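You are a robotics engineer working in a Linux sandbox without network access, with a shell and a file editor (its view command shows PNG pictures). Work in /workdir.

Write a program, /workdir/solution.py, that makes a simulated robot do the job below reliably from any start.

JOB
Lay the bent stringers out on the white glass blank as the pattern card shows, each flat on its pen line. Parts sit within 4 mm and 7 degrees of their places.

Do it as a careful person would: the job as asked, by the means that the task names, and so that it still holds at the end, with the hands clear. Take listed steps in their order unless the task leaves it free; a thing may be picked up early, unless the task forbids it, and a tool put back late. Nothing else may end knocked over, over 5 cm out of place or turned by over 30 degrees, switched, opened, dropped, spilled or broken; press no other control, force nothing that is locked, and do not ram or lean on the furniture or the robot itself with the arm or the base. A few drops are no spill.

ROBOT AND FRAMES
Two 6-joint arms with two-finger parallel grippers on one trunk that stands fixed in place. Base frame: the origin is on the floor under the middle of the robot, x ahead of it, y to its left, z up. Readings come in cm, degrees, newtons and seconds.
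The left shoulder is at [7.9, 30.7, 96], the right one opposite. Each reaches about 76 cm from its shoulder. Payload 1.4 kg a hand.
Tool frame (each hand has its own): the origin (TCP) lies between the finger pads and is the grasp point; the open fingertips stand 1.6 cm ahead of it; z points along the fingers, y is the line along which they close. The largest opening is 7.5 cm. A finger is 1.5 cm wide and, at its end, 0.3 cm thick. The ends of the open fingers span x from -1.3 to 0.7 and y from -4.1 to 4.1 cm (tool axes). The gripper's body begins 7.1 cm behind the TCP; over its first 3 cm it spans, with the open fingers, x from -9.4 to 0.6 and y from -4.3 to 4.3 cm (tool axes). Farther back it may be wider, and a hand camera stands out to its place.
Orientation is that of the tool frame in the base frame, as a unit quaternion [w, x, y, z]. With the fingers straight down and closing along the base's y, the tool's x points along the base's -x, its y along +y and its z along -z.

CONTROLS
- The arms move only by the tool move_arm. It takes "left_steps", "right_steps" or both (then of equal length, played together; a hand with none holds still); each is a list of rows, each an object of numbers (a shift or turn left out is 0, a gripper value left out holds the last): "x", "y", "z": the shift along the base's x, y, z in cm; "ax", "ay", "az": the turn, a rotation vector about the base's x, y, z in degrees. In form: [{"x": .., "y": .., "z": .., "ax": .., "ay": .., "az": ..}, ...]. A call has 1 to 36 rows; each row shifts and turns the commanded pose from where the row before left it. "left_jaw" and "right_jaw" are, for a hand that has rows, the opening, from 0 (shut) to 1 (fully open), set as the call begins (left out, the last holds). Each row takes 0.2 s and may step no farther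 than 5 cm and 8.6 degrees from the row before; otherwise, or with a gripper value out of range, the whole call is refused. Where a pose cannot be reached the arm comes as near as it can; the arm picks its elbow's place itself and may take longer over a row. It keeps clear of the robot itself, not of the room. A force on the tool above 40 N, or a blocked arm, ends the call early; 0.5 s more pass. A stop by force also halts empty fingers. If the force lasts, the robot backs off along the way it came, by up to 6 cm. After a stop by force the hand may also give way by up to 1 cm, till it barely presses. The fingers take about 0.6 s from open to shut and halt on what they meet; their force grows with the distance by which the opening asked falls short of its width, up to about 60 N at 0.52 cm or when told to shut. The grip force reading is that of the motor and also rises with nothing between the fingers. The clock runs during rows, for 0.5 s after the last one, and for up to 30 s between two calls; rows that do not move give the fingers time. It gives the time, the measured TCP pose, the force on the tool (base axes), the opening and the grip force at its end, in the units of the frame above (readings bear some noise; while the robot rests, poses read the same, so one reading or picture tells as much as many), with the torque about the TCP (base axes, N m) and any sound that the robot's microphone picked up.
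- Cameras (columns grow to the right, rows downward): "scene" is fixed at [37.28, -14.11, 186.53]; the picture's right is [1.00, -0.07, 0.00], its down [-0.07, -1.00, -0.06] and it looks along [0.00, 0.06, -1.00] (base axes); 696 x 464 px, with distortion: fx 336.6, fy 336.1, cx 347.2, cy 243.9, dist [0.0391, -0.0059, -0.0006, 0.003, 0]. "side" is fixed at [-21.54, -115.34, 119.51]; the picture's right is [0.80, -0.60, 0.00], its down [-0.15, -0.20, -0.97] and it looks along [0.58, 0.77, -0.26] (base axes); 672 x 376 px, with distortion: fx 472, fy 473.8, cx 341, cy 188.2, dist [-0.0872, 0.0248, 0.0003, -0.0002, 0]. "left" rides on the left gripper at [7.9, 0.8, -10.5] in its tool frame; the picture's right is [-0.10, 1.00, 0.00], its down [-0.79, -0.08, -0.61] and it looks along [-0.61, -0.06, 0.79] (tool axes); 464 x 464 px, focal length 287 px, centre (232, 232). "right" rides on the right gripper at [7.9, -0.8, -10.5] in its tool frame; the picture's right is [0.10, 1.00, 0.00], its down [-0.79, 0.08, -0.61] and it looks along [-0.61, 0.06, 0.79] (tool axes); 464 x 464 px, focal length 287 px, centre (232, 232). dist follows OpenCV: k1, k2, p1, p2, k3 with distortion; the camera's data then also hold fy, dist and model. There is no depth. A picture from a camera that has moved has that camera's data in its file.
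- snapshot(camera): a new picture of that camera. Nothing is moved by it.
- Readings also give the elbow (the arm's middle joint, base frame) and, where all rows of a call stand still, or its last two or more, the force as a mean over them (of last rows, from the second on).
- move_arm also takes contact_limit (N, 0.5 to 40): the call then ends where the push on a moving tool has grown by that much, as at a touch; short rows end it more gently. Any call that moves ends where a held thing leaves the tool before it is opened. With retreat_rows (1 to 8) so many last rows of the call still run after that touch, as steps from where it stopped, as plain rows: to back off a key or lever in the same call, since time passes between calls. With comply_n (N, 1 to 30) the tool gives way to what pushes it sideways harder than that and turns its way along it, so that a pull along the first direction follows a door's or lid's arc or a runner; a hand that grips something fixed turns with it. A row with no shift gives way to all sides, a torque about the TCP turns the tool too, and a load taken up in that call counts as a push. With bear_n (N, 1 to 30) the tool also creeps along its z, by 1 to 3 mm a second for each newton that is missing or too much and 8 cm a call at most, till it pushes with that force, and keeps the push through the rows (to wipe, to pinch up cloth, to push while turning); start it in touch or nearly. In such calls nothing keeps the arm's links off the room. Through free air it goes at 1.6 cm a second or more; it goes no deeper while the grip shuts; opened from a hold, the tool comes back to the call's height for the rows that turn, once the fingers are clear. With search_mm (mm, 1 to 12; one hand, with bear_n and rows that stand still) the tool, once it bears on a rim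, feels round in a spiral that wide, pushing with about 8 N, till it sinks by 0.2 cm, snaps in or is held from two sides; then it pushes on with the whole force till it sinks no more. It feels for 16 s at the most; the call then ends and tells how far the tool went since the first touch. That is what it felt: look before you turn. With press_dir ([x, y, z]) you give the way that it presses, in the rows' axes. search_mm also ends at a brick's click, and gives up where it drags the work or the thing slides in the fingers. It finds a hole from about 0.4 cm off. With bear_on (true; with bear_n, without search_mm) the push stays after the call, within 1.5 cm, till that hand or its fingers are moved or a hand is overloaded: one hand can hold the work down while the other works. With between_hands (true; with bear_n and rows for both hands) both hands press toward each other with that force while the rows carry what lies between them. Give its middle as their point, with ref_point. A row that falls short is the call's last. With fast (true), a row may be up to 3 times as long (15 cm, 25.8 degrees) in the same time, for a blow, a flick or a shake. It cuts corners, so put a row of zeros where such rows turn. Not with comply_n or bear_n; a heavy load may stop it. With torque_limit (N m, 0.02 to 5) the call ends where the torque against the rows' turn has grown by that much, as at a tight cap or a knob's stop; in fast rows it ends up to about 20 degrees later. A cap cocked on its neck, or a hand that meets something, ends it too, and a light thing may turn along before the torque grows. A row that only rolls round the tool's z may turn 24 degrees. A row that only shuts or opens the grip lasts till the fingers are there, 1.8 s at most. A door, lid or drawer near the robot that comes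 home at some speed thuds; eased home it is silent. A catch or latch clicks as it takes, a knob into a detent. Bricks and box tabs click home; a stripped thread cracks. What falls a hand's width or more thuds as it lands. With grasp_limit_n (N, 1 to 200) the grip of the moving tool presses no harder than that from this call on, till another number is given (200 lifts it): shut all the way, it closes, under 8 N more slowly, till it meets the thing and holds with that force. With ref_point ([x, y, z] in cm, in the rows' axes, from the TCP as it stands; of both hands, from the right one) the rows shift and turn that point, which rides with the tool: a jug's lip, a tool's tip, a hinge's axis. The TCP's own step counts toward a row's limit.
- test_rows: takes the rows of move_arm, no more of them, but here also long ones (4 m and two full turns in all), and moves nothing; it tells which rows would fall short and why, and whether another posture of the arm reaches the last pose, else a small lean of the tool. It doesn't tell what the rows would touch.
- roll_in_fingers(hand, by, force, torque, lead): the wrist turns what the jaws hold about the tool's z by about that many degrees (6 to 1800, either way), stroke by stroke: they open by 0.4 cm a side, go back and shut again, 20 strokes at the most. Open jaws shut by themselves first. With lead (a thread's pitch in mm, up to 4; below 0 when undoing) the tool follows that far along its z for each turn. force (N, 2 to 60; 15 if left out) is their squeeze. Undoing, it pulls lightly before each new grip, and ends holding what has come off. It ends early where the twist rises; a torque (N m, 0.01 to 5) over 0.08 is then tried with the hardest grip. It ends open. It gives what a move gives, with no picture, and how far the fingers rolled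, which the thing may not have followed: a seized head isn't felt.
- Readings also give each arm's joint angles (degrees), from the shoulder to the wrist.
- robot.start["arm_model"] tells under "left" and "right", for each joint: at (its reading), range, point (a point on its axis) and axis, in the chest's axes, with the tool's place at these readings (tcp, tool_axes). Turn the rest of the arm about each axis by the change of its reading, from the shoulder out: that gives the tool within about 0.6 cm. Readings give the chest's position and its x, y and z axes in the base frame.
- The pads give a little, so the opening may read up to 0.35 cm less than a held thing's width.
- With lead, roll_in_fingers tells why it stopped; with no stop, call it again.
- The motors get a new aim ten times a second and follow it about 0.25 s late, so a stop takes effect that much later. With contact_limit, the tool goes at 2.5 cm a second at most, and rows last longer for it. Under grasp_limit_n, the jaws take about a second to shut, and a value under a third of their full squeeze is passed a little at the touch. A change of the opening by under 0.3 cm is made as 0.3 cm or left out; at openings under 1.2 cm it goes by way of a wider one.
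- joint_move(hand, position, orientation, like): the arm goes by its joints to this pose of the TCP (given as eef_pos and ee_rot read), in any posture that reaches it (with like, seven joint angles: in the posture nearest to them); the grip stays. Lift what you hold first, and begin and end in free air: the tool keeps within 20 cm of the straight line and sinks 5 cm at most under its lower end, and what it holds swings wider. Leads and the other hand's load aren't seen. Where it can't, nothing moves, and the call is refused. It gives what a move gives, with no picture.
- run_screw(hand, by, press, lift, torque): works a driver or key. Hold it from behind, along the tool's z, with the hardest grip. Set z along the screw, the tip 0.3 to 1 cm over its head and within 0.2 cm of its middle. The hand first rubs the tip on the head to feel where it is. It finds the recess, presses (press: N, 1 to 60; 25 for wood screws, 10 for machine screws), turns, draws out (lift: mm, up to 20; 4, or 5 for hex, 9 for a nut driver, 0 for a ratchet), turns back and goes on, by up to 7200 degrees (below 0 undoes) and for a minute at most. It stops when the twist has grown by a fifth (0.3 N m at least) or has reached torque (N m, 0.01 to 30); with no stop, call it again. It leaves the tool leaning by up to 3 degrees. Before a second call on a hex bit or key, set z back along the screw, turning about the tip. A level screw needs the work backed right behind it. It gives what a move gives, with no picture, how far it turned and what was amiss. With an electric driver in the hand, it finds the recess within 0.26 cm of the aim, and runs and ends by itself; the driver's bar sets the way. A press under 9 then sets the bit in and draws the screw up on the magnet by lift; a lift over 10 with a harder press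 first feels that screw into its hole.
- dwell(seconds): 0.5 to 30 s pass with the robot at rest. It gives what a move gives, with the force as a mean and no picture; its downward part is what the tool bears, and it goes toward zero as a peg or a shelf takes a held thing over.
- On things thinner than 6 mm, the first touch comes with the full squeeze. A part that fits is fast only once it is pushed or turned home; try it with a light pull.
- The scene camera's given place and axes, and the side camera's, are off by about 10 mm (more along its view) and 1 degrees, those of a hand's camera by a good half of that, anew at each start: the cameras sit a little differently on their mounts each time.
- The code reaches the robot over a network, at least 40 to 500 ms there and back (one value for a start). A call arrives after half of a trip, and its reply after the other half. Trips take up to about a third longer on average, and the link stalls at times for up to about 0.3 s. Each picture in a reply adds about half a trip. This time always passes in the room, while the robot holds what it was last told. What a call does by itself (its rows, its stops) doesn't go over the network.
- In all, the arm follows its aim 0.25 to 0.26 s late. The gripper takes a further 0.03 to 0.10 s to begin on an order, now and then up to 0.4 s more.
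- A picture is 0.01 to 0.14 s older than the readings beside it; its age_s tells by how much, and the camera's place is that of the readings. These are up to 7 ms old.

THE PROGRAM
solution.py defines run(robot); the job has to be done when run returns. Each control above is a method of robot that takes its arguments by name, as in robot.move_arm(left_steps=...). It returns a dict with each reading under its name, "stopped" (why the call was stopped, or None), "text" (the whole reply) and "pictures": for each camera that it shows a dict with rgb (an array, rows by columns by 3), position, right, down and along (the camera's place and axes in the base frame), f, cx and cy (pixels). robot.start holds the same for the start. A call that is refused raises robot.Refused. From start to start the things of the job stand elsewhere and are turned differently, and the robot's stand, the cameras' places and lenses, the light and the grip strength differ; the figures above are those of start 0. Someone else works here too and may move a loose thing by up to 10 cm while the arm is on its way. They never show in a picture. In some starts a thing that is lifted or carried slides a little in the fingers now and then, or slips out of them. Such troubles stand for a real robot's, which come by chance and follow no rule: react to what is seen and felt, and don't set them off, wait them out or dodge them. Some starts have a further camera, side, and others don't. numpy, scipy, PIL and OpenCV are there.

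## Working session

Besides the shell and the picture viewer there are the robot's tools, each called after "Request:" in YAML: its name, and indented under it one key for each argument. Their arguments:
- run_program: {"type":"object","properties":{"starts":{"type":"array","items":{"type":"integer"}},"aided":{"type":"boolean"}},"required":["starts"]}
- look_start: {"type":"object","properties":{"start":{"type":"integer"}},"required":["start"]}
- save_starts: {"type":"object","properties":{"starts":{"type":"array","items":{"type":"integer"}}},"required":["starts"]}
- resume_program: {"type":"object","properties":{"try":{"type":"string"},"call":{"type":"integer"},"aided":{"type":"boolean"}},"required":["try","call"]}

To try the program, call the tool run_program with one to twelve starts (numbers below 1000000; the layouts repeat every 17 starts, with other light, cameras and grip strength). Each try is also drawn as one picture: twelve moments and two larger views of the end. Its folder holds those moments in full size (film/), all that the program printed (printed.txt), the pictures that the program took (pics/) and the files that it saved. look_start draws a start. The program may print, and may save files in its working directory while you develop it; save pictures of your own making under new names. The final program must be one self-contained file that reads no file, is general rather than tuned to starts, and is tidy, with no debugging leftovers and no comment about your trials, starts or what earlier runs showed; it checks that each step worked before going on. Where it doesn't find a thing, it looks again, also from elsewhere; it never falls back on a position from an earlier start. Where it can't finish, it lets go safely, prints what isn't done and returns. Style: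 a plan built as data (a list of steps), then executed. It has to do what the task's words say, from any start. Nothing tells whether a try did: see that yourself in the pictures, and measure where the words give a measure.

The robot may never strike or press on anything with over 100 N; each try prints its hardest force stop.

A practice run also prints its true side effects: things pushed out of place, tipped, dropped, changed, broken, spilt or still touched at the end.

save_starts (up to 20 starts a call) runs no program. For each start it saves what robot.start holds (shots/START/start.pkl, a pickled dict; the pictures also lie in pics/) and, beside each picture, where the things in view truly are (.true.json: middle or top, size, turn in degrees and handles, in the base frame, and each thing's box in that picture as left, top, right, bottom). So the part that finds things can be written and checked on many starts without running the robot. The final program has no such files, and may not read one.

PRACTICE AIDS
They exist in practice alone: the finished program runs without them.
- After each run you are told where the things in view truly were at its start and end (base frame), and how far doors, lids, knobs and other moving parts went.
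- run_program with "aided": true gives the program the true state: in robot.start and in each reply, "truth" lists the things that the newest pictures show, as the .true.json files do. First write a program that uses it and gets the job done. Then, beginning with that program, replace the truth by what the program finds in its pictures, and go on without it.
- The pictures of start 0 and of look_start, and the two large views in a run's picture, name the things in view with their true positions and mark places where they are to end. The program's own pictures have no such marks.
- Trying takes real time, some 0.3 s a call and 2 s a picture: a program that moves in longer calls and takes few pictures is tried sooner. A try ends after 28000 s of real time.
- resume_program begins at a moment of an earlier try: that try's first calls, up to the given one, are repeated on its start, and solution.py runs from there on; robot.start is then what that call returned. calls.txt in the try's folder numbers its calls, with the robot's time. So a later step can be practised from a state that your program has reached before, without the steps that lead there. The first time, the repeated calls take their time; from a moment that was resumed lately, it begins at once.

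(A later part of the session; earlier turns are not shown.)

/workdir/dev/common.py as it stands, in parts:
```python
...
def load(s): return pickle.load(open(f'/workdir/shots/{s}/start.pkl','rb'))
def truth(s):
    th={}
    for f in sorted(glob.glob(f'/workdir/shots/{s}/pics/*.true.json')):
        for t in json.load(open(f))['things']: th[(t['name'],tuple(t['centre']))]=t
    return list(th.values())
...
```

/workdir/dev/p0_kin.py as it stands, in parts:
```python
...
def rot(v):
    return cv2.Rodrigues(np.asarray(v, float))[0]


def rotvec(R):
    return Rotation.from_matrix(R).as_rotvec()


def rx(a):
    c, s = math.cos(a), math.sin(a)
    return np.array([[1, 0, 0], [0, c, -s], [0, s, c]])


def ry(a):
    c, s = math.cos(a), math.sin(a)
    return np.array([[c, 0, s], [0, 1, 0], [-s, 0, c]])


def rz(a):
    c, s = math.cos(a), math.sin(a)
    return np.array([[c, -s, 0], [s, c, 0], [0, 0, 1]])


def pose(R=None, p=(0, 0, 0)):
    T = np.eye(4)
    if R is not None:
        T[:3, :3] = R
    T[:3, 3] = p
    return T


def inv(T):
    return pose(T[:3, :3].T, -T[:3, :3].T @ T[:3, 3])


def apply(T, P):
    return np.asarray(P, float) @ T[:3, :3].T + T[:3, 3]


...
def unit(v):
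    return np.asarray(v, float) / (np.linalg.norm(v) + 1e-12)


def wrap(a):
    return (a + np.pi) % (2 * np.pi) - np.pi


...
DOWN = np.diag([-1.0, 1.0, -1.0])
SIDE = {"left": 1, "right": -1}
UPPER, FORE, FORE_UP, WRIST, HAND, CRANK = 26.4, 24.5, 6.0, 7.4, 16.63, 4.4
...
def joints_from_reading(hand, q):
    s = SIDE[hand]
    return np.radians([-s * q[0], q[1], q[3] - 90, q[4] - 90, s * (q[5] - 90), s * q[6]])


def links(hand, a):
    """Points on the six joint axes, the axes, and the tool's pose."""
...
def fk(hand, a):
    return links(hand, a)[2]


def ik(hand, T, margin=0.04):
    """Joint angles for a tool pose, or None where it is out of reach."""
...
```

View /tmp/a.png

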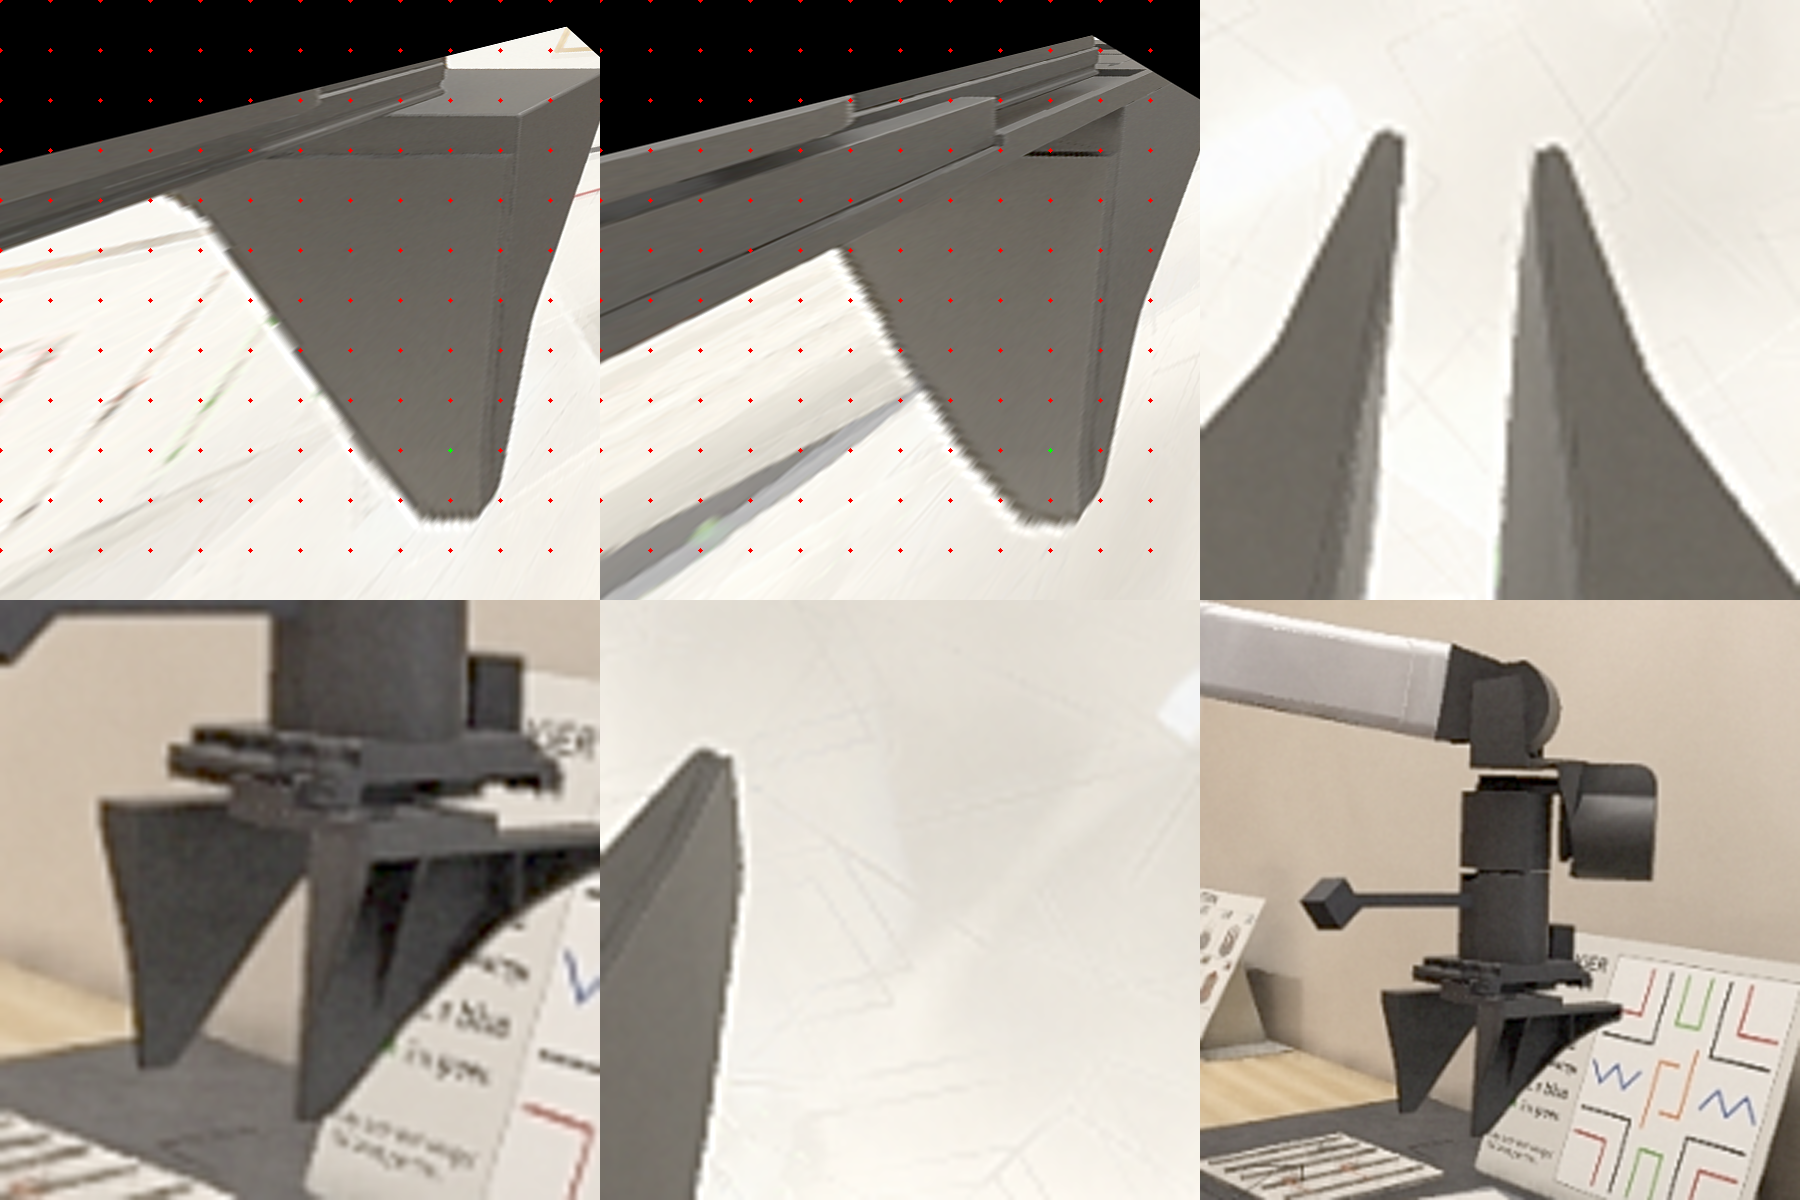

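```bash
cd /workdir/dev
cat > p1_model.py <<'E'


# ------------------------------------------------- the things of the job

TABLE = 74.0
ROD = 0.1
BLANK_HALF, BLANK_THICK = 11.2, 0.6
MAT_HALF, MAT_THICK = 12.8, 0.2
SLAB_HALF, SLAB_THICK, RIB_HEIGHT = (11.2, 10.8), 1.0, 0.7


def flat(points, z=0.0):
    points = np.asarray(points, float)
    return np.c_[points, np.full(len(points), z)]


def rectangle(hx, hy, z=0.0, centre=(0, 0)):
    """Closed outline, anticlockwise."""
    return flat(np.array([[hx, hy], [-hx, hy], [-hx, -hy], [hx, -hy], [hx, hy]]) + centre, z)


def pen_lines():
    """The pattern of the card in the blank's frame: (kind, polyline)."""
    lines = []
    for quarter in range(4):
        turn = rz(quarter * np.pi / 2)
        for kind, c in (("black", 3.6), ("red", 6.0)):
            lines.append((kind, flat([[10.4, c], [c, c], [c, 10.4]]) @ turn.T))
    for s in (1, -1):
        lines.append(("green", s * flat([[-1.4, 10.4], [-1.4, 5.8], [1.4, 5.8], [1.4, 10.4]])))
        lines.append(("orange", s * flat([[-2, -4], [-2, 2.2], [0.4, 2.2]])))
        lines.append(("blue", s * flat([[-10.4, 1], [-8.8, -1], [-7.2, 1], [-5.6, -1], [-4, 1]])))
    return lines


PATTERN = pen_lines()


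def along_lines(lines, step, margin):
    """Evenly spaced points on polylines, with their directions and the number of their leg."""
    points, ways, legs = [], [], []
    for line in lines:
        for a, b in zip(line, line[1:]):
            length = np.linalg.norm(b - a)
            t = np.linspace(margin, length - margin, max(2, round((length - 2 * margin) / step) + 1))
            points.append(a + t[:, None] * unit(b - a))
            ways.append(np.tile(unit(b - a), (len(t), 1)))
            legs.append(np.full(len(t), len(legs)))
    return np.vstack(points), np.vstack(ways), np.concatenate(legs)
E
cat > p2_view.py <<'E'


# ---------------------------------------------------------------- pictures


class View:
    """A picture with its camera; T is the camera's pose in the world."""

    def __init__(self, picture):
        self.rgb = np.ascontiguousarray(picture["rgb"])
        axes = np.array([picture["right"], picture["down"], picture["along"]], float).T
        u, _, v = np.linalg.svd(axes)
        self.T = pose(u @ v, picture["position"])
        self.f = np.array([picture["f"], picture.get("fy", picture["f"])])
        self.centre = np.array([picture["cx"], picture["cy"]]) - 0.5
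        self.dist = picture.get("dist")
        grey = self.rgb.astype(np.float32).mean(2)
        self.log = np.log(cv2.GaussianBlur(grey, (0, 0), 0.6) + 8)
        self.hidden = np.zeros(grey.shape, np.uint8)

    def project(self, P, T=None):
        T = self.T if T is None else T
        Q = (np.asarray(P) - T[:3, 3]) @ T[:3, :3]
        xy = Q[..., :2] / np.maximum(Q[..., 2:], 0.5)
        if self.dist is not None:
            k1, k2, p1, p2, k3 = self.dist
            x, y = np.clip(xy[..., 0], -1.6, 1.6), np.clip(xy[..., 1], -1.6, 1.6)
            r = x * x + y * y
            g = 1 + r * (k1 + r * (k2 + r * k3))
            xy = np.stack([x * g + 2 * p1 * x * y + p2 * (r + 2 * x * x),
                           y * g + p1 * (r + 2 * y * y) + 2 * p2 * x * y], -1)
        return xy * self.f + self.centre


def sample(image, uv, outside=np.nan, nearest=False):
    """The image's values at pixel places of any shape (..., 2)."""
    places = uv.reshape(-1, 2).astype(np.float32)
    count = len(places)
    places = np.vstack([places, np.zeros((-count % 1024 + 1024, 2), np.float32)]).reshape(-1, 1024, 2)
    values = cv2.remap(image, places, None, cv2.INTER_NEAREST if nearest else cv2.INTER_LINEAR,
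                       borderMode=cv2.BORDER_CONSTANT, borderValue=(outside,) * 4)
    return values.reshape((-1,) + image.shape[2:])[:count].reshape(uv.shape[:-1] + image.shape[2:])


def find_squares(views, middle=(42.0, -8.0), reach=72.0, count=8):
    """Bright squares of the blank's size on a dark ground: (score, x, y, turn), best first."""
    scale, half = 3, 11.1
    g = np.arange(-reach, reach, 1 / scale)
    grid = np.stack(np.meshgrid(g, g, indexing="ij"), -1)
    h, n = round(half * scale), round(2 * half * scale) - 4
    found = []
    for turn in np.radians(np.arange(-45, 45, 2.5)):
        P = grid @ rz(turn)[:2, :2].T + middle
        P = np.dstack([P, np.full(P.shape[:2], TABLE + 0.9)])
        steps = np.zeros((4,) + P.shape[:2], np.float32)
        for view in views:
            uv = view.project(P)
            top = sample(view.log, uv)
            top[sample(view.hidden, uv, 1, True) > 0] = np.nan
            for k, (axis, s) in enumerate(((0, 1), (0, -1), (1, 1), (1, -1))):
                step = np.roll(top, 2 * s, axis) - np.roll(top, -2 * s, axis)
                steps[k] = np.fmax(steps[k], np.clip((step - 0.2) / 0.5, 0, 1))
        score = sum(np.roll(cv2.blur(steps[k], (n, 1) if axis == 0 else (1, n)), -s * h, axis)
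                    for k, (axis, s) in enumerate(((0, 1), (0, -1), (1, 1), (1, -1)))) / 4
        score = cv2.blur(score, (3, 3))
        peaks = np.argwhere((score >= cv2.dilate(score, np.ones((21, 21), np.uint8))) & (score > 0.3))
        found += [(float(score[i, j]), P[i, j, 0], P[i, j, 1], turn) for i, j in peaks]
    best = []
    for square in sorted(found, reverse=True):
        if len(best) < count and all(math.dist(square[1:3], b[1:3]) > 17 for b in best):
            best.append(square)
    return best


def find_layout(views):
    """The left slab, the blank and the right slab as (x, y, turn), or None."""
    best = None
    for trio in itertools.combinations(sorted(find_squares(views), key=lambda s: -s[2]), 3):
        if all(19 < a[2] - b[2] < 46 and abs(a[1] - b[1]) < 20 for a, b in zip(trio, trio[1:])):
            score = sum(s[0] for s in trio)
            if best is None or score > best[0]:
                best = score, [s[1:] for s in trio]
    return best[1] if best and best[0] > 1.6 else None
E
sed -i '1i import itertools' p0_kin.py
cat > build.sh <<'E'
#!/bin/bash
# build.sh [extra files]: library -> lib.py ; library + extra -> ../solution.py
cd /workdir/dev; cat p[0-9]_*.py > lib.py; cat lib.py "$@" > ../solution.py
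E
chmod +x build.sh; ./build.sh; cat > t5.py <<'E'
from lib import *; from common import load,truth; import time
for s in range(17):
    v=View(load(s)['pictures']['scene']); t=time.time(); q=find_squares([v]); 
    print(s,np.round(q[:5],2).tolist(),round(time.time()-t,1)); b=[t for t in truth(s) if 'blank' in t['name']][0]; l=find_layout([v]); print('    ',l and np.round([l[1][0]-b['centre'][0],l[1][1]-b['centre'][1],(np.degrees(l[1][2])-b['yaw']+45)%90-45],1))
E
python3 t5.py
```

```text
0 [[0.95, 47.6, 15.91, 0.09], [0.95, 47.55, -44.7, -0.31], [0.86, 47.03, -11.5, -0.22], [0.49, 51.12, 63.34, -0.04], [0.36, 2.81, -55.24, -0.65]] 0.6
     [ 0.4 -0.3 -0.5]
1 [[0.95, 47.6, -29.97, -0.17], [0.95, 50.48, 28.36, 0.17], [0.87, 47.93, -3.13, 0.09], [0.51, 77.0, 10.67, 0.0], [0.49, 77.0, -11.0, 0.0]] 0.7
     [ 2.3 -2.   0. ]
2 [[0.97, 49.28, -1.28, -0.09], [0.73, 45.34, -32.98, -0.22], [0.6, 50.73, 25.14, -0.13], [0.52, 75.29, -13.89, 0.04], [0.35, 29.07, 53.59, -0.57]] 0.6
     [ 0.1 -1.3  0. ]
3 [[0.88, 41.47, -40.17, 0.09], [0.8, 42.67, -12.33, 0.0], [0.77, 39.75, 15.95, -0.09], [0.45, -0.23, -27.63, 0.17], [0.42, 13.33, 30.33, 0.0]] 0.7
     [-0.8  0.2  0. ]
4 [[0.82, 37.5, 26.56, -0.04], [0.74, 37.25, -2.12, -0.04], [0.71, 34.32, -38.04, 0.22], [0.44, 65.54, -19.04, -0.04], [0.41, 52.85, -80.54, -0.04]] 0.6
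     [-0.6 -1.5  0.5]
5 [[0.72, 41.44, 27.97, -0.22], [0.67, 44.33, -1.67, 0.0], [0.61, 42.94, -34.02, 0.09], [0.43, 9.1, -42.35, 0.26], [0.37, 21.77, -26.53, 0.26]] 0.5
     [0.8 0.8 0. ]
6 [[0.92, 48.67, -30.98, -0.04], [0.84, 48.67, -2.67, 0.0], [0.59, 46.32, 26.09, -0.09], [0.45, 27.33, 38.67, 0.0], [0.44, 75.33, -12.33, 0.0]] 0.7
     [ 0.2 -0.2  0. ]
7 [[0.81, 42.05, 26.85, -0.17], [0.77, 42.0, -5.67, 0.0], [0.59, 41.13, -32.5, 0.09], [0.47, 67.52, 3.46, 0.04], [0.44, -27.63, 12.65, 0.04]] 0.6
     [-1.5  1.8  0. ]
8 [[0.74, 34.57, -43.2, 0.31], [0.74, 33.11, -11.13, 0.48], [0.65, 33.0, 17.33, 0.0], [0.42, 39.12, 34.84, 0.7], [0.35, 51.96, -25.46, -0.35]] 0.7
     [0.9 1.5 1.5]
9 [[0.91, 42.1, 15.54, -0.22], [0.87, 46.22, -43.52, 0.04], [0.87, 39.67, -17.0, 0.0], [0.49, 62.0, -80.0, 0.0], [0.46, -25.9, 11.06, 0.04]] 0.6
     [ 0.8 -0.  -1. ]
10 [[0.92, 43.76, 16.95, -0.04], [0.75, 41.14, -12.3, -0.35], [0.61, 41.23, -41.0, -0.04], [0.42, -28.11, -8.94, -0.04], [0.39, -27.17, 19.8, -0.09]] 0.6
     [-1.7 -0.8 -2. ]
11 [[0.95, 51.3, 21.62, -0.04], [0.72, 47.36, -4.12, -0.09], [0.7, 48.8, -35.66, -0.04], [0.44, 53.33, 61.67, 0.0], [0.4, 75.39, -18.29, -0.17]] 0.6
     [-0.2  1.8  1. ]
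12 [[0.99, 35.21, -12.97, 0.04], [0.5, 31.02, -39.18, 0.04], [0.4, 46.78, 20.68, -0.65], [0.37, 61.33, -17.0, 0.0], [0.36, 49.62, -52.71, 0.04]] 0.6
     [-3.4 -0.7  0.5]
13 [[0.91, 45.17, -31.54, 0.22], [0.83, 45.86, 29.23, -0.17], [0.82, 45.0, 0.67, 0.0], [0.46, 63.33, -75.67, 0.0], [0.38, 5.83, -16.41, 0.44]] 0.6
     [1.5 3.2 0. ]
14 [[0.95, 49.67, 25.0, 0.0], [0.92, 50.67, -3.67, 0.0], [0.92, 49.83, -41.77, 0.22], [0.4, 26.33, -32.0, 0.0], [0.39, 3.25, -28.21, 0.61]] 0.6
     [ 1.1 -0.9  0. ]
15 [[0.78, 29.53, -51.08, -0.09], [0.6, 28.27, 14.89, 0.26], [0.49, 28.33, -16.33, 0.0], [0.41, 48.77, 30.81, 0.65], [0.4, 50.65, -31.01, -0.35]] 0.5
     [-0.3  0.3  2. ]
16 [[0.94, 41.55, 23.85, -0.22], [0.94, 42.4, -37.82, -0.09], [0.83, 39.65, -8.23, -0.04], [0.41, 59.67, -75.33, 0.0], [0.38, -20.43, -10.23, -0.09]] 0.5
     [3.8 0.4 0.5]
```

```bash
cd /workdir/dev; cat > p5_arm.py <<'E'


# -------------------------------------------------------------------- arms

JAW = 7.5
TIP = 1.6
CAMERA_PLACE = np.array([7.9, 0.0, -10.45])
BEAM = np.array([[-20.0, -42.0, 80.0], [17.5, 42.0, 90.0]])


def hand_balls(hand, a, opening):
    """Balls that cover the hand and wrist above the fingertips: (centres, radii)."""
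    points, axes, tool = links(hand, a)
    w = opening / 2
    balls = np.array([[-0.8, w + 0.3, -1.8, 1.7], [-0.8, -w - 0.3, -1.8, 1.7],
                      [-1.8, w + 1.5, -5.2, 3.0], [-1.8, -w - 1.5, -5.2, 3.0],
                      [-1.8, 2.3, -8.3, 3.0], [-1.8, -2.3, -8.3, 3.0],
                      [-7.0, 2.3, -8.3, 3.0], [-7.0, -2.3, -8.3, 3.0],
                      [8.4, 0.8 * SIDE[hand], -11.3, 2.3], [3.0, 0.0, -12.5, 1.5],
                      [-CRANK, 0.0, -12.5, 3.2], [-CRANK, 0.0, -17.0, 3.5]])
    centres = np.vstack([apply(tool, balls[:, :3]), points[4] + 7.0 * axes[4], points[3]])
    return centres, np.r_[balls[:, 3], 3.9, 4.0]


def box_distance(P, low, high):
    return np.linalg.norm(np.maximum(np.maximum(low - P, P - high), 0), axis=-1)


def room(hand, a, opening, card):
    """The least distance of the hand from the card, the robot's beam and the things on the table."""
    centres, radii = hand_balls(hand, a, opening)
    on_card = apply(inv(card @ pose(ry(CARD_LEAN))), centres)
    gaps = [box_distance(on_card, (0, -CARD_HALF, -5), (30, CARD_HALF, CARD_HEIGHT)),
            box_distance(centres, *BEAM), card[0, 3] + 14.0 - centres[:, 0]]
    return min((np.min(gaps, 0) - radii).min(), (centres[2:, 2] - radii[2:]).min() - TABLE - 1.0)


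def row(a, b):
    """The move_arm row that leads from pose a to pose b."""
    values = np.r_[b[:3, 3] - a[:3, 3], np.degrees(rotvec(b[:3, :3] @ a[:3, :3].T))]
    return dict(zip(("x", "y", "z", "ax", "ay", "az"), map(float, values)))


def line_path(a, b, step, turn=6.0):
    """Poses on the straight way from a to b, without a."""
    v, d = rotvec(b[:3, :3] @ a[:3, :3].T), b[:3, 3] - a[:3, 3]
    n = int(max(np.linalg.norm(d) / step, math.degrees(np.linalg.norm(v)) / turn)) + 1
    return [pose(rot(v * t) @ a[:3, :3], a[:3, 3] + d * t) for t in np.linspace(0, 1, n + 1)[1:]]


def joint_path(hand, a, b):
    """Joint angles on the way from a to b, without a, a row apart."""
    probe = [fk(hand, a + (b - a) * t) for t in np.linspace(0, 1, 9)]
    rows = max(max(np.linalg.norm(p[:3, 3] - q[:3, 3]) / 3.5,
                   math.degrees(np.linalg.norm(rotvec(p[:3, :3] @ q[:3, :3].T))) / 7.5)
               for p, q in zip(probe, probe[1:]))
    return [a + (b - a) * t for t in np.linspace(0, 1, int(rows * 8) + 2)[1:]]
E
cat >> p1_model.py <<'E'
E
sed -i 's/^SLAB_HALF, SLAB_THICK.*/&\nCARD_HALF, CARD_HEIGHT, CARD_LEAN = 21.0, 29.7, math.radians(15)/' p1_model.py
cat > probe2.py <<'E'
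import pickle
class A:
    def __init__(s,robot,h):
        s.robot,s.h=robot,h; s.read(robot.start); s.cmd=s.T.copy(); s.w=7.5
    def read(s,r):
        h=s.h; q=r[h+'_ee_rot']; s.r=r
        s.T=pose(Rotation.from_quat(list(q[1:])+[q[0]]).as_matrix(),r[h+'_eef_pos'])
        s.a=joints_from_reading(h,r[h+'_joint angles'])
    def play(s,Ts,**k):
        for i in range(0,len(Ts),36):
            P=[s.cmd]+Ts[i:i+36]
            r=s.robot.move_arm(**{s.h+'_steps':[row(a,b) for a,b in zip(P,P[1:])]},**k); s.cmd=P[-1]; s.read(r)
            if r['stopped']: print('stopped',r['stopped']); s.cmd=s.T.copy(); break
        if np.linalg.norm(s.cmd[:3,3]-s.T[:3,3])>.8: print('off',s.h,s.cmd[:3,3],s.T[:3,3],[k for k in r if 'short' in k])
        return r
    def go(s,T,still=3,**k):
        a0=ik(s.h,s.cmd,-0.05); a1=ik(s.h,T,0)
        return s.play([fk(s.h,a) for a in joint_path(s.h,a0,a1)]+[T]*still,**k)
def look_pose(h,target,dist,azimuth,card,opening=7.5,pitch=0.0):
    opts=sorted(itertools.product(np.radians(np.arange(-180,180,15)),np.radians([0,10,-10,20,-20,30,-30]),np.radians([0,12,-12,24,-24]),(1,.85,1.15)),key=lambda o:abs(wrap(o[0]-azimuth))+2*abs(o[1]-pitch)+2.5*abs(o[2])+2*abs(o[3]-1))
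    for yaw,p,r,k in opts:
        R=rz(yaw)@ry(p)@rx(r)@DOWN
        T=pose(R,target-R@(CAMERA_PLACE+dist*k*unit([-.42,0,.91]))); a=ik(h,T)
        if a is not None and T[2,3]>80 and room(h,a,opening,card)>3: return T
def run(robot):
    arms={h:A(robot,h) for h in SIDE}
    park={h:pose(rz(SIDE[h]*0.8)@DOWN,(21,SIDE[h]*46,99)) for h in SIDE}
    for h in SIDE: arms[h].go(park[h])
    sc=robot.snapshot(camera='scene')
    lay=find_layout([View(sc['pictures']['scene'])]); print(lay)
    log=dict(scene=sc['pictures']['scene'],truth=[sc['truth']],start=robot.start,views=[],layout=lay)
    card=pose(None,((lay[0][0]+lay[2][0])/2+15,(lay[0][1]+lay[2][1])/2,74))
    for h,m in arms.items():
        s=SIDE[h]; S=np.array(lay[1-s][:2]); B=np.array(lay[1][:2]); M=(S+B)/2; O=S+[0,s*13]
        for c,dx,dist,az in ((B,0,30,0),(M,-6,28,-s*.5),(S,-7,28,0),(O,-6,28,s*.6),(O,7,28,0),(S,8,28,-s*.4),(S,0,26,-s*1.5),(M,9,28,s*.3),(B,7,26,-s*1.2),(B,-6,24,-s*.6)):
            T=look_pose(h,np.array([c[0]+dx,c[1],75]),dist,az,card)
            if T is None: print('no look',h,c,dx); continue
            m.go(T); r=robot.snapshot(camera=h); log['truth'].append(r['truth'])
            log['views'].append(dict(h=h,T=m.T.copy(),w=m.r[h+'_width'],pic=r['pictures'][h]))
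        m.go(park[h])
    pickle.dump(log,open('log.pkl','wb'))
E
./build.sh probe2.py
```

```text
(no output)
```

Request:
run_program:
  starts: [0,1,2,3,8,9,10,15]
  aided: true

```text
start 0: the program crashed; ended at 41 s after 23 calls; force stops 0; side effects: none; picture: runs/005_start0/film.png
truly, at the start (base frame, cm): white glass blank middle [46.6, -11.2, 74.5], turned 168.0 degrees; long corner stringer middle [40.3, 14.1, 75.8], turned 152.0 degrees; long corner stringer middle [36.9, 15.8, 75.3], turned 2.0 degrees; long corner stringer middle [65.5, 16.4, 74.1], turned -91.0 degrees; long corner stringer middle [54.9, 21.6, 75.8], turned -40.0 degrees; hook stringer middle [41.8, 8.9, 75.8], turned -85.0 degrees; hook stringer middle [49.7, 9.5, 75.8], turned -85.0 degrees; short corner stringer middle [53.4, -39.0, 75.9], turned 149.0 degrees; short corner stringer middle [50.1, -46.2, 75.1], turned -160.0 degrees; short corner stringer middle [52.3, -46.4, 75.6], turned -117.0 degrees; short corner stringer middle [56.8, -40.2, 75.8], turned -62.0 degrees; square loop stringer middle [53.8, -22.9, 74.9], turned 54.0 degrees; square loop stringer middle [49.1, -37.6, 75.8], turned 134.0 degrees; zigzag stringer middle [49.4, -50.0, 75.8], turned -107.0 degrees; zigzag stringer middle [53.9, -51.4, 75.8], turned -107.0 degrees; matchbox middle [43.0, 55.0, 74.9], turned -20.0 degrees
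truly, at the end (base frame, cm): white glass blank middle [46.6, -11.2, 74.5], turned 168.0 degrees; long corner stringer middle [40.3, 14.1, 75.8], turned 152.0 degrees; long corner stringer middle [36.9, 15.8, 75.3], turned 2.0 degrees; long corner stringer middle [65.5, 16.4, 74.1], turned -91.0 degrees; long corner stringer middle [54.9, 21.6, 75.8], turned -40.0 degrees; short corner stringer middle [53.4, -39.0, 75.9], turned 149.0 degrees; short corner stringer middle [50.1, -46.2, 75.1], turned -160.0 degrees; short corner stringer middle [56.8, -40.2, 75.8], turned -62.0 degrees; square loop stringer middle [53.8, -22.9, 74.9], turned 54.0 degrees; square loop stringer middle [49.1, -37.6, 75.8], turned 134.0 degrees; zigzag stringer middle [49.4, -50.0, 75.8], turned -107.0 degrees; zigzag stringer middle [53.9, -51.4, 75.8], turned -107.0 degrees; ribbed cooling slab middle [47.0, 16.2, 74.8], turned -85.0 degrees; pattern card middle [71.5, -13.9, 88.3], turned -88.0 degrees; ribbed cooling slab middle [47.5, -44.2, 74.8], turned -107.0 degrees
[(np.float64(47.60385868792368), np.float64(15.91273698320466), np.float64(0.08726646259971647)), (np.float64(47.027318274489424), np.float64(-11.504515162263155), np.float64(-0.2181661564992912)), (np.float64(47.55385021207724), np.float64(-44.70209308351084), np.float64(-0.30543261909900765))]
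Traceback (most recent call last):
  File "solution.py", line 346, in run
    m.go(park[h])
    ~~~~^^^^^^^^^
  File "solution.py", line 324, in go
    return s.play([fk(s.h,a) for a in joint_path(s.h,a0,a1)]+[T]*still,**k)
                                      ~~~~~~~~~~^^^^^^^^^^^
  File "solution.py", line 302, in joint_path
    probe = [fk(hand, a + (b - a) * t) for t in np.linspace(0, 1, 9)]
                           ~~^~~
TypeError: unsupported operand type(s) for -: 'float' and 'NoneType'

start 1: the program crashed; ended at 44 s after 23 calls; force stops 0; side effects: none; picture: runs/005_start1/film.png
truly, at the start (base frame, cm): white glass blank middle [45.6, -1.1, 74.6], turned 5.0 degrees; long corner stringer middle [53.3, 31.8, 75.4], turned 53.0 degrees; long corner stringer middle [57.1, 12.6, 74.3], turned -3.0 degrees; long corner stringer middle [51.5, 26.0, 75.6], turned 28.0 degrees; long corner stringer middle [56.0, 36.4, 75.8], turned -36.0 degrees; hook stringer middle [43.8, 22.8, 75.8], turned -81.0 degrees; hook stringer middle [51.7, 24.0, 75.8], turned -81.0 degrees; short corner stringer middle [50.1, -43.3, 74.1], turned -171.0 degrees; short corner stringer middle [53.7, -22.9, 75.8], turned -55.0 degrees; square loop stringer middle [59.4, -5.1, 74.6], turned 48.0 degrees; square loop stringer middle [49.6, -19.8, 75.8], turned 86.0 degrees; zigzag stringer middle [47.5, -33.6, 75.8], turned -100.0 degrees; zigzag stringer middle [52.3, -34.4, 75.8], turned -100.0 degrees; ribbed cooling slab middle [48.5, 30.5, 74.8], turned -81.0 degrees; ribbed cooling slab middle [44.9, -28.1, 74.8], turned -100.0 degrees; short candle middle [15.5, -74.0, 77.9], turned -90.0 degrees
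truly, at the end (base frame, cm): white glass blank middle [45.6, -1.1, 74.6], turned 5.0 degrees; long corner stringer middle [53.3, 31.8, 75.4], turned 53.0 degrees; long corner stringer middle [57.1, 12.6, 74.3], turned -3.0 degrees; long corner stringer middle [51.5, 26.0, 75.6], turned 28.0 degrees; long corner stringer middle [56.0, 36.4, 75.8], turned -36.0 degrees; hook stringer middle [43.8, 22.8, 75.8], turned -81.0 degrees; hook stringer middle [51.7, 24.0, 75.8], turned -81.0 degrees; short corner stringer middle [50.1, -43.3, 74.1], turned -171.0 degrees; short corner stringer middle [53.7, -22.9, 75.8], turned -55.0 degrees; square loop stringer middle [59.4, -5.1, 74.6], turned 48.0 degrees; square loop stringer middle [49.6, -19.8, 75.8], turned 86.0 degrees; zigzag stringer middle [47.5, -33.6, 75.8], turned -100.0 degrees; zigzag stringer middle [52.3, -34.4, 75.8], turned -100.0 degrees; ribbed cooling slab middle [44.9, -28.1, 74.8], turned -100.0 degrees; pattern card middle [71.6, 1.7, 88.3], turned -91.0 degrees; short candle middle [15.5, -74.0, 77.9], turned -90.0 degrees
[(np.float64(50.481926277613496), np.float64(28.35857279253242), np.float64(0.17453292519943295)), (np.float64(47.93155820267352), np.float64(-3.1311699375351116), np.float64(0.08726646259971647)), (np.float64(47.60281002299612), np.float64(-29.973409887144168), np.float64(-0.17453292519943295))]
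Traceback (most recent call last):
  File "solution.py", line 346, in run
    m.go(park[h])
    ~~~~^^^^^^^^^
  File "solution.py", line 324, in go
    return s.play([fk(s.h,a) for a in joint_path(s.h,a0,a1)]+[T]*still,**k)
                                      ~~~~~~~~~~^^^^^^^^^^^
  File "solution.py", line 302, in joint_path
    probe = [fk(hand, a + (b - a) * t) for t in np.linspace(0, 1, 9)]
                           ~~^~~
TypeError: unsupported operand type(s) for -: 'float' and 'NoneType'

start 2: the program crashed; ended at 38 s after 23 calls; force stops 0; side effects: none; picture: runs/005_start2/film.png
truly, at the start (base frame, cm): white glass blank middle [49.2, 0.0, 74.6], turned -5.0 degrees; long corner stringer middle [56.7, 32.3, 75.8], turned 177.0 degrees; long corner stringer middle [53.4, 39.4, 75.0], turned 134.0 degrees; long corner stringer middle [59.0, 30.5, 75.8], turned -52.0 degrees; hook stringer middle [43.6, 20.6, 75.8], turned -97.0 degrees; hook stringer middle [51.6, 19.7, 75.8], turned -97.0 degrees; short corner stringer middle [35.6, -24.1, 75.1], turned 6.0 degrees; short corner stringer middle [41.4, -32.2, 75.4], turned -92.0 degrees; short corner stringer middle [54.5, -27.3, 75.8], turned -55.0 degrees; square loop stringer middle [53.4, -15.1, 74.3], turned -157.0 degrees; square loop stringer middle [57.4, -14.8, 74.4], turned -176.0 degrees; zigzag stringer middle [48.4, -38.0, 75.8], turned -100.0 degrees; zigzag stringer middle [53.1, -38.8, 75.8], turned -100.0 degrees; ribbed cooling slab middle [45.8, -32.5, 74.8], turned -100.0 degrees; ribbed cooling slab middle [50.2, 26.8, 74.8], turned -97.0 degrees
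truly, at the end (base frame, cm): white glass blank middle [49.2, 0.0, 74.6], turned -5.0 degrees; long corner stringer middle [56.7, 32.3, 75.8], turned 177.0 degrees; long corner stringer middle [53.4, 39.4, 75.0], turned 134.0 degrees; long corner stringer middle [59.0, 30.5, 75.8], turned -52.0 degrees; short corner stringer middle [35.6, -24.1, 75.1], turned 6.0 degrees; short corner stringer middle [41.4, -32.2, 75.4], turned -92.0 degrees; short corner stringer middle [54.5, -27.3, 75.8], turned -55.0 degrees; square loop stringer middle [53.4, -15.1, 74.3], turned -157.0 degrees; square loop stringer middle [57.4, -14.8, 74.4], turned -176.0 degrees; zigzag stringer middle [48.4, -38.0, 75.8], turned -100.0 degrees; zigzag stringer middle [53.1, -38.8, 75.8], turned -100.0 degrees; pattern card middle [71.8, -2.6, 88.3], turned -89.0 degrees; ribbed cooling slab middle [50.2, 26.8, 74.8], turned -97.0 degrees; ribbed cooling slab middle [45.8, -32.5, 74.8], turned -100.0 degrees; short candle middle [15.5, -79.0, 77.9], turned -90.0 degrees; short candle middle [15.5, -85.0, 77.9], turned -90.0 degrees
[(np.float64(50.73415160143366), np.float64(25.14351178708798), np.float64(-0.1308996938995747)), (np.float64(49.28044010075992), np.float64(-1.2756104989792796), np.float64(-0.08726646259971647)), (np.float64(45.33882786516972), np.float64(-32.98148215596907), np.float64(-0.2181661564992912))]
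Traceback (most recent call last):
  File "solution.py", line 346, in run
    m.go(park[h])
    ~~~~^^^^^^^^^
  File "solution.py", line 324, in go
    return s.play([fk(s.h,a) for a in joint_path(s.h,a0,a1)]+[T]*still,**k)
                                      ~~~~~~~~~~^^^^^^^^^^^
  File "solution.py", line 302, in joint_path
    probe = [fk(hand, a + (b - a) * t) for t in np.linspace(0, 1, 9)]
                           ~~^~~
TypeError: unsupported operand type(s) for -: 'float' and 'NoneType'

start 3: the program ran to its end; ended at 86 s after 45 calls; force stops 0; side effects: none; picture: runs/005_start3/film.png
truly, at the start (base frame, cm): white glass blank middle [43.5, -12.5, 74.5], turned -90.0 degrees; long corner stringer middle [48.4, 15.4, 74.8], turned 38.0 degrees; long corner stringer middle [40.9, 13.2, 76.0], turned 99.0 degrees; long corner stringer middle [45.1, -15.6, 74.9], turned -150.0 degrees; long corner stringer middle [49.5, 20.0, 75.8], turned -49.0 degrees; hook stringer middle [34.6, 9.4, 75.8], turned -94.0 degrees; hook stringer middle [42.6, 8.8, 75.8], turned -94.0 degrees; short corner stringer middle [33.6, -6.6, 74.9], turned 113.0 degrees; short corner stringer middle [49.9, -10.9, 75.0], turned -71.0 degrees; short corner stringer middle [37.3, -15.7, 74.9], turned 76.0 degrees; short corner stringer middle [49.6, -32.9, 75.8], turned -41.0 degrees; square loop stringer middle [49.6, -12.0, 74.9], turned 136.0 degrees; square loop stringer middle [40.6, -18.7, 74.9], turned -168.0 degrees; zigzag stringer middle [46.3, -44.8, 75.8], turned -86.0 degrees; zigzag stringer middle [51.0, -44.4, 75.8], turned -86.0 degrees; ribbed cooling slab middle [40.9, 15.9, 74.8], turned -94.0 degrees
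truly, at the end (base frame, cm): white glass blank middle [43.5, -12.5, 74.5], turned -90.0 degrees; long corner stringer middle [48.4, 15.4, 74.8], turned 38.0 degrees; long corner stringer middle [40.9, 13.2, 76.0], turned 99.0 degrees; long corner stringer middle [45.1, -15.6, 74.9], turned -150.0 degrees; long corner stringer middle [49.5, 20.0, 75.8], turned -49.0 degrees; hook stringer middle [34.6, 9.4, 75.8], turned -94.0 degrees; hook stringer middle [42.6, 8.8, 75.8], turned -94.0 degrees; short corner stringer middle [33.6, -6.6, 74.9], turned 113.0 degrees; short corner stringer middle [49.9, -10.9, 75.0], turned -71.0 degrees; short corner stringer middle [37.3, -15.7, 74.9], turned 76.0 degrees; short corner stringer middle [49.6, -32.9, 75.8], turned -41.0 degrees; square loop stringer middle [49.6, -12.0, 74.9], turned 136.0 degrees; square loop stringer middle [40.6, -18.7, 74.9], turned -168.0 degrees; zigzag stringer middle [46.3, -44.8, 75.8], turned -86.0 degrees; zigzag stringer middle [51.0, -44.4, 75.8], turned -86.0 degrees; yellow pane middle [29.0, 67.5, 80.2], turned -180.0 degrees
[(np.float64(39.745842219962604), np.float64(15.954282740076561), np.float64(-0.08726646259971647)), (np.float64(42.666666666665634), np.float64(-12.333333333334295), np.float64(0.0)), (np.float64(41.43928286003577), np.float64(-39.83668458206479), np.float64(0.08726646259971647))]

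start 8: the program crashed; ended at 15 s after 5 calls; force stops 0; side effects: none; picture: runs/005_start8/film.png
truly, at the start (base frame, cm): white glass blank middle [32.2, -12.6, 74.8], turned -64.0 degrees; long corner stringer middle [37.9, 6.1, 75.0], turned 63.0 degrees; long corner stringer middle [37.9, 3.1, 74.7], turned 170.0 degrees; long corner stringer middle [40.8, 20.7, 75.8], turned -45.0 degrees; hook stringer middle [26.7, 9.1, 75.8], turned -90.0 degrees; hook stringer middle [34.7, 9.1, 75.8], turned -90.0 degrees; short corner stringer middle [26.6, -50.1, 75.1], turned -28.0 degrees; short corner stringer middle [40.6, -40.1, 76.0], turned -47.0 degrees; short corner stringer middle [38.9, -35.8, 75.8], turned -28.0 degrees; square loop stringer middle [28.9, -52.0, 75.5], turned -69.0 degrees; zigzag stringer middle [38.2, -48.1, 75.8], turned -73.0 degrees; zigzag stringer middle [42.8, -46.7, 75.8], turned -73.0 degrees; ribbed cooling slab middle [33.4, -44.3, 74.8], turned -73.0 degrees; ribbed cooling slab middle [32.5, 16.0, 74.8], turned -90.0 degrees; pattern card middle [56.7, -12.5, 88.3], turned -90.0 degrees
truly, at the end (base frame, cm): white glass blank middle [32.2, -12.6, 74.8], turned -64.0 degrees; long corner stringer middle [37.9, 6.1, 75.0], turned 63.0 degrees; long corner stringer middle [37.9, 3.1, 74.7], turned 170.0 degrees; long corner stringer middle [40.8, 20.7, 75.8], turned -45.0 degrees; hook stringer middle [26.7, 9.1, 75.8], turned -90.0 degrees; hook stringer middle [34.7, 9.1, 75.8], turned -90.0 degrees; short corner stringer middle [26.6, -50.1, 75.1], turned -28.0 degrees; short corner stringer middle [40.6, -40.1, 76.0], turned -47.0 degrees; short corner stringer middle [38.9, -35.8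, 75.8], turned -28.0 degrees; square loop stringer middle [28.9, -52.0, 75.5], turned -69.0 degrees; zigzag stringer middle [38.2, -48.1, 75.8], turned -73.0 degrees; zigzag stringer middle [42.8, -46.7, 75.8], turned -73.0 degrees; pattern card middle [56.7, -12.5, 88.3], turned -90.0 degrees; ribbed cooling slab middle [33.4, -44.3, 74.8], turned -73.0 degrees; ribbed cooling slab middle [32.5, 16.0, 74.8], turned -90.0 degrees
[(np.float64(32.999999999999105), np.float64(17.33333333333195), np.float64(0.0)), (np.float64(33.105567406022914), np.float64(-11.126972612624023), np.float64(0.4799655442984406)), (np.float64(34.37264505491181), np.float64(-42.55978894752191), np.float64(0.30543261909900765))]
Traceback (most recent call last):
  File "solution.py", line 344, in run
    m.go(T); r=robot.snapshot(camera=h); log['truth'].append(r['truth'])
    ~~~~^^^
  File "solution.py", line 324, in go
    return s.play([fk(s.h,a) for a in joint_path(s.h,a0,a1)]+[T]*still,**k)
                                      ~~~~~~~~~~^^^^^^^^^^^
  File "solution.py", line 302, in joint_path
    probe = [fk(hand, a + (b - a) * t) for t in np.linspace(0, 1, 9)]
                           ~~^~~
TypeError: unsupported operand type(s) for -: 'float' and 'NoneType'

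start 9: the program crashed; ended at 38 s after 19 calls; force stops 0; side effects: none; picture: runs/005_start9/film.png
truly, at the start (base frame, cm): white glass blank middle [38.9, -17.0, 74.6], turned 1.0 degrees; long corner stringer middle [55.8, 21.1, 74.9], turned -33.0 degrees; long corner stringer middle [45.9, -15.8, 75.1], turned -74.0 degrees; long corner stringer middle [50.6, 18.5, 75.8], turned -56.0 degrees; hook stringer middle [34.4, 10.0, 75.8], turned -101.0 degrees; hook stringer middle [42.3, 8.4, 75.8], turned -101.0 degrees; short corner stringer middle [51.9, -15.1, 74.3], turned 60.0 degrees; short corner stringer middle [52.7, -12.4, 74.3], turned 5.0 degrees; short corner stringer middle [47.0, -3.7, 74.3], turned 26.0 degrees; short corner stringer middle [53.0, -36.7, 75.8], turned -43.0 degrees; square loop stringer middle [33.5, -32.6, 74.6], turned -149.0 degrees; square loop stringer middle [41.8, -31.3, 74.8], turned 127.0 degrees; zigzag stringer middle [49.1, -48.4, 75.8], turned -88.0 degrees; zigzag stringer middle [53.9, -48.3, 75.8], turned -88.0 degrees; matchbox middle [38.0, 55.0, 74.9], turned -20.0 degrees; yellow pane middle [29.0, 67.5, 80.2], turned -180.0 degrees
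truly, at the end (base frame, cm): white glass blank middle [38.9, -17.0, 74.6], turned 1.0 degrees; long corner stringer middle [55.8, 21.1, 74.9], turned -33.0 degrees; long corner stringer middle [45.9, -15.8, 75.1], turned -74.0 degrees; long corner stringer middle [50.6, 18.5, 75.8], turned -56.0 degrees; hook stringer middle [34.4, 10.0, 75.8], turned -101.0 degrees; hook stringer middle [42.3, 8.4, 75.8], turned -101.0 degrees; short corner stringer middle [51.9, -15.1, 74.3], turned 60.0 degrees; short corner stringer middle [52.7, -12.4, 74.3], turned 5.0 degrees; short corner stringer middle [47.0, -3.7, 74.3], turned 26.0 degrees; short corner stringer middle [53.0, -36.7, 75.8], turned -43.0 degrees; square loop stringer middle [33.5, -32.6, 74.6], turned -149.0 degrees; square loop stringer middle [41.8, -31.3, 74.8], turned 127.0 degrees; zigzag stringer middle [49.1, -48.4, 75.8], turned -88.0 degrees; zigzag stringer middle [53.9, -48.3, 75.8], turned -88.0 degrees; ribbed cooling slab middle [41.5, 15.6, 74.8], turned -101.0 degrees; pattern card middle [65.9, -9.4, 88.3], turned -91.0 degrees
[(np.float64(42.09663108497548), np.float64(15.537006233447869), np.float64(-0.2181661564992912)), (np.float64(39.66666666666568), np.float64(-17.000000000000895), np.float64(0.0)), (np.float64(46.21988674024757), np.float64(-43.51640153677926), np.float64(0.04363323129985824))]
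Traceback (most recent call last):
  File "solution.py", line 344, in run
    m.go(T); r=robot.snapshot(camera=h); log['truth'].append(r['truth'])
    ~~~~^^^
  File "solution.py", line 324, in go
    return s.play([fk(s.h,a) for a in joint_path(s.h,a0,a1)]+[T]*still,**k)
                                      ~~~~~~~~~~^^^^^^^^^^^
  File "solution.py", line 302, in joint_path
    probe = [fk(hand, a + (b - a) * t) for t in np.linspace(0, 1, 9)]
                           ~~^~~
TypeError: unsupported operand type(s) for -: 'float' and 'NoneType'

start 10: the program ran to its end; ended at 79 s after 45 calls; force stops 0; side effects: none; picture: runs/005_start10/film.png
truly, at the start (base frame, cm): white glass blank middle [42.8, -11.5, 74.7], turned -18.0 degrees; long corner stringer middle [47.2, 2.3, 74.2], turned 2.0 degrees; long corner stringer middle [46.3, -5.4, 75.2], turned 151.0 degrees; long corner stringer middle [37.9, 6.4, 74.1], turned 40.0 degrees; long corner stringer middle [53.2, 21.9, 75.8], turned -47.0 degrees; hook stringer middle [38.8, 10.7, 75.8], turned -91.0 degrees; hook stringer middle [46.8, 10.5, 75.8], turned -91.0 degrees; short corner stringer middle [52.8, -57.1, 74.1], turned -108.0 degrees; short corner stringer middle [39.6, -29.0, 74.9], turned 119.0 degrees; short corner stringer middle [34.3, -22.6, 74.2], turned 11.0 degrees; short corner stringer middle [51.1, -33.2, 75.8], turned -47.0 degrees; square loop stringer middle [31.6, -49.9, 74.6], turned -140.0 degrees; zigzag stringer middle [46.6, -44.7, 75.8], turned -92.0 degrees; zigzag stringer middle [51.4, -44.8, 75.8], turned -92.0 degrees; ribbed cooling slab middle [43.2, -39.6, 74.8], turned -92.0 degrees; ribbed cooling slab middle [44.7, 17.4, 74.8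], turned -92.0 degrees
truly, at the end (base frame, cm): white glass blank middle [42.8, -11.5, 74.7], turned -18.0 degrees; long corner stringer middle [47.2, 2.3, 74.2], turned 2.0 degrees; long corner stringer middle [46.3, -5.4, 75.2], turned 151.0 degrees; long corner stringer middle [37.9, 6.4, 74.1], turned 40.0 degrees; long corner stringer middle [53.2, 21.9, 75.8], turned -47.0 degrees; hook stringer middle [38.8, 10.7, 75.8], turned -91.0 degrees; hook stringer middle [46.8, 10.5, 75.8], turned -91.0 degrees; short corner stringer middle [52.8, -57.1, 74.1], turned -108.0 degrees; short corner stringer middle [39.6, -29.0, 74.9], turned 119.0 degrees; short corner stringer middle [34.3, -22.6, 74.2], turned 11.0 degrees; short corner stringer middle [51.1, -33.2, 75.8], turned -47.0 degrees; square loop stringer middle [31.6, -49.9, 74.6], turned -140.0 degrees; zigzag stringer middle [46.6, -44.7, 75.8], turned -92.0 degrees; zigzag stringer middle [51.4, -44.8, 75.8], turned -92.0 degrees; yellow pane middle [34.0, 67.5, 80.2], turned -180.0 degrees; matchbox middle [43.0, 55.0, 74.9], turned -20.0 degrees
[(np.float64(43.756516831853546), np.float64(16.94712594796822), np.float64(-0.04363323129985824)), (np.float64(41.14437445944474), np.float64(-12.300014785623265), np.float64(-0.3490658503988659)), (np.float64(41.24113216045254), np.float64(-40.66465482991809), np.float64(-0.04363323129985824))]

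start 15: the program ran to its end; ended at 94 s after 45 calls; force stops 0; side effects: none; picture: runs/005_start15/film.png
truly, at the start (base frame, cm): white glass blank middle [28.6, -16.6, 74.5], turned -92.0 degrees; long corner stringer middle [43.2, -9.8, 74.8], turned 27.0 degrees; long corner stringer middle [26.8, -22.1, 74.9], turned -105.0 degrees; long corner stringer middle [38.4, 21.3, 75.8], turned -33.0 degrees; hook stringer middle [27.1, 6.9, 75.8], turned -78.0 degrees; hook stringer middle [34.9, 8.6, 75.8], turned -78.0 degrees; short corner stringer middle [23.8, -59.1, 75.1], turned -131.0 degrees; short corner stringer middle [20.8, -39.4, 74.1], turned -96.0 degrees; short corner stringer middle [44.7, -53.6, 74.1], turned 175.0 degrees; short corner stringer middle [38.9, -44.7, 75.8], turned -50.0 degrees; square loop stringer middle [32.8, -22.6, 74.9], turned -175.0 degrees; square loop stringer middle [41.6, -49.0, 75.4], turned -14.0 degrees; zigzag stringer middle [33.8, -55.9, 75.8], turned -95.0 degrees; zigzag stringer middle [38.6, -56.3, 75.8], turned -95.0 degrees; ribbed cooling slab middle [30.7, -50.7, 74.8], turned -95.0 degrees; ribbed cooling slab middle [31.3, 14.9, 74.8], turned -78.0 degrees
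truly, at the end (base frame, cm): white glass blank middle [28.6, -16.6, 74.5], turned -92.0 degrees; long corner stringer middle [43.2, -9.8, 74.8], turned 27.0 degrees; long corner stringer middle [26.8, -22.1, 74.9], turned -105.0 degrees; long corner stringer middle [38.4, 21.3, 75.8], turned -33.0 degrees; hook stringer middle [27.1, 6.9, 75.8], turned -78.0 degrees; hook stringer middle [34.9, 8.6, 75.8], turned -78.0 degrees; short corner stringer middle [23.8, -59.1, 75.1], turned -131.0 degrees; short corner stringer middle [20.8, -39.4, 74.1], turned -96.0 degrees; short corner stringer middle [38.9, -44.7, 75.8], turned -50.0 degrees; square loop stringer middle [32.8, -22.6, 74.9], turned -175.0 degrees; square loop stringer middle [41.6, -49.0, 75.4], turned -14.0 degrees; zigzag stringer middle [33.8, -55.9, 75.8], turned -95.0 degrees; zigzag stringer middle [38.6, -56.3, 75.8], turned -95.0 degrees; matchbox middle [28.0, 50.0, 74.9], turned -20.0 degrees; yellow pane middle [19.0, 62.5, 80.2], turned -180.0 degrees; ribbed cooling slab middle [30.7, -50.7, 74.8], turned -95.0 degrees
[(np.float64(28.27352178291494), np.float64(14.89408987733269), np.float64(0.2617993877991494)), (np.float64(28.333333333332504), np.float64(-16.333333333334238), np.float64(0.0)), (np.float64(29.438772388172957), np.float64(-51.15983221051124), np.float64(-0.04363323129985824))]
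```

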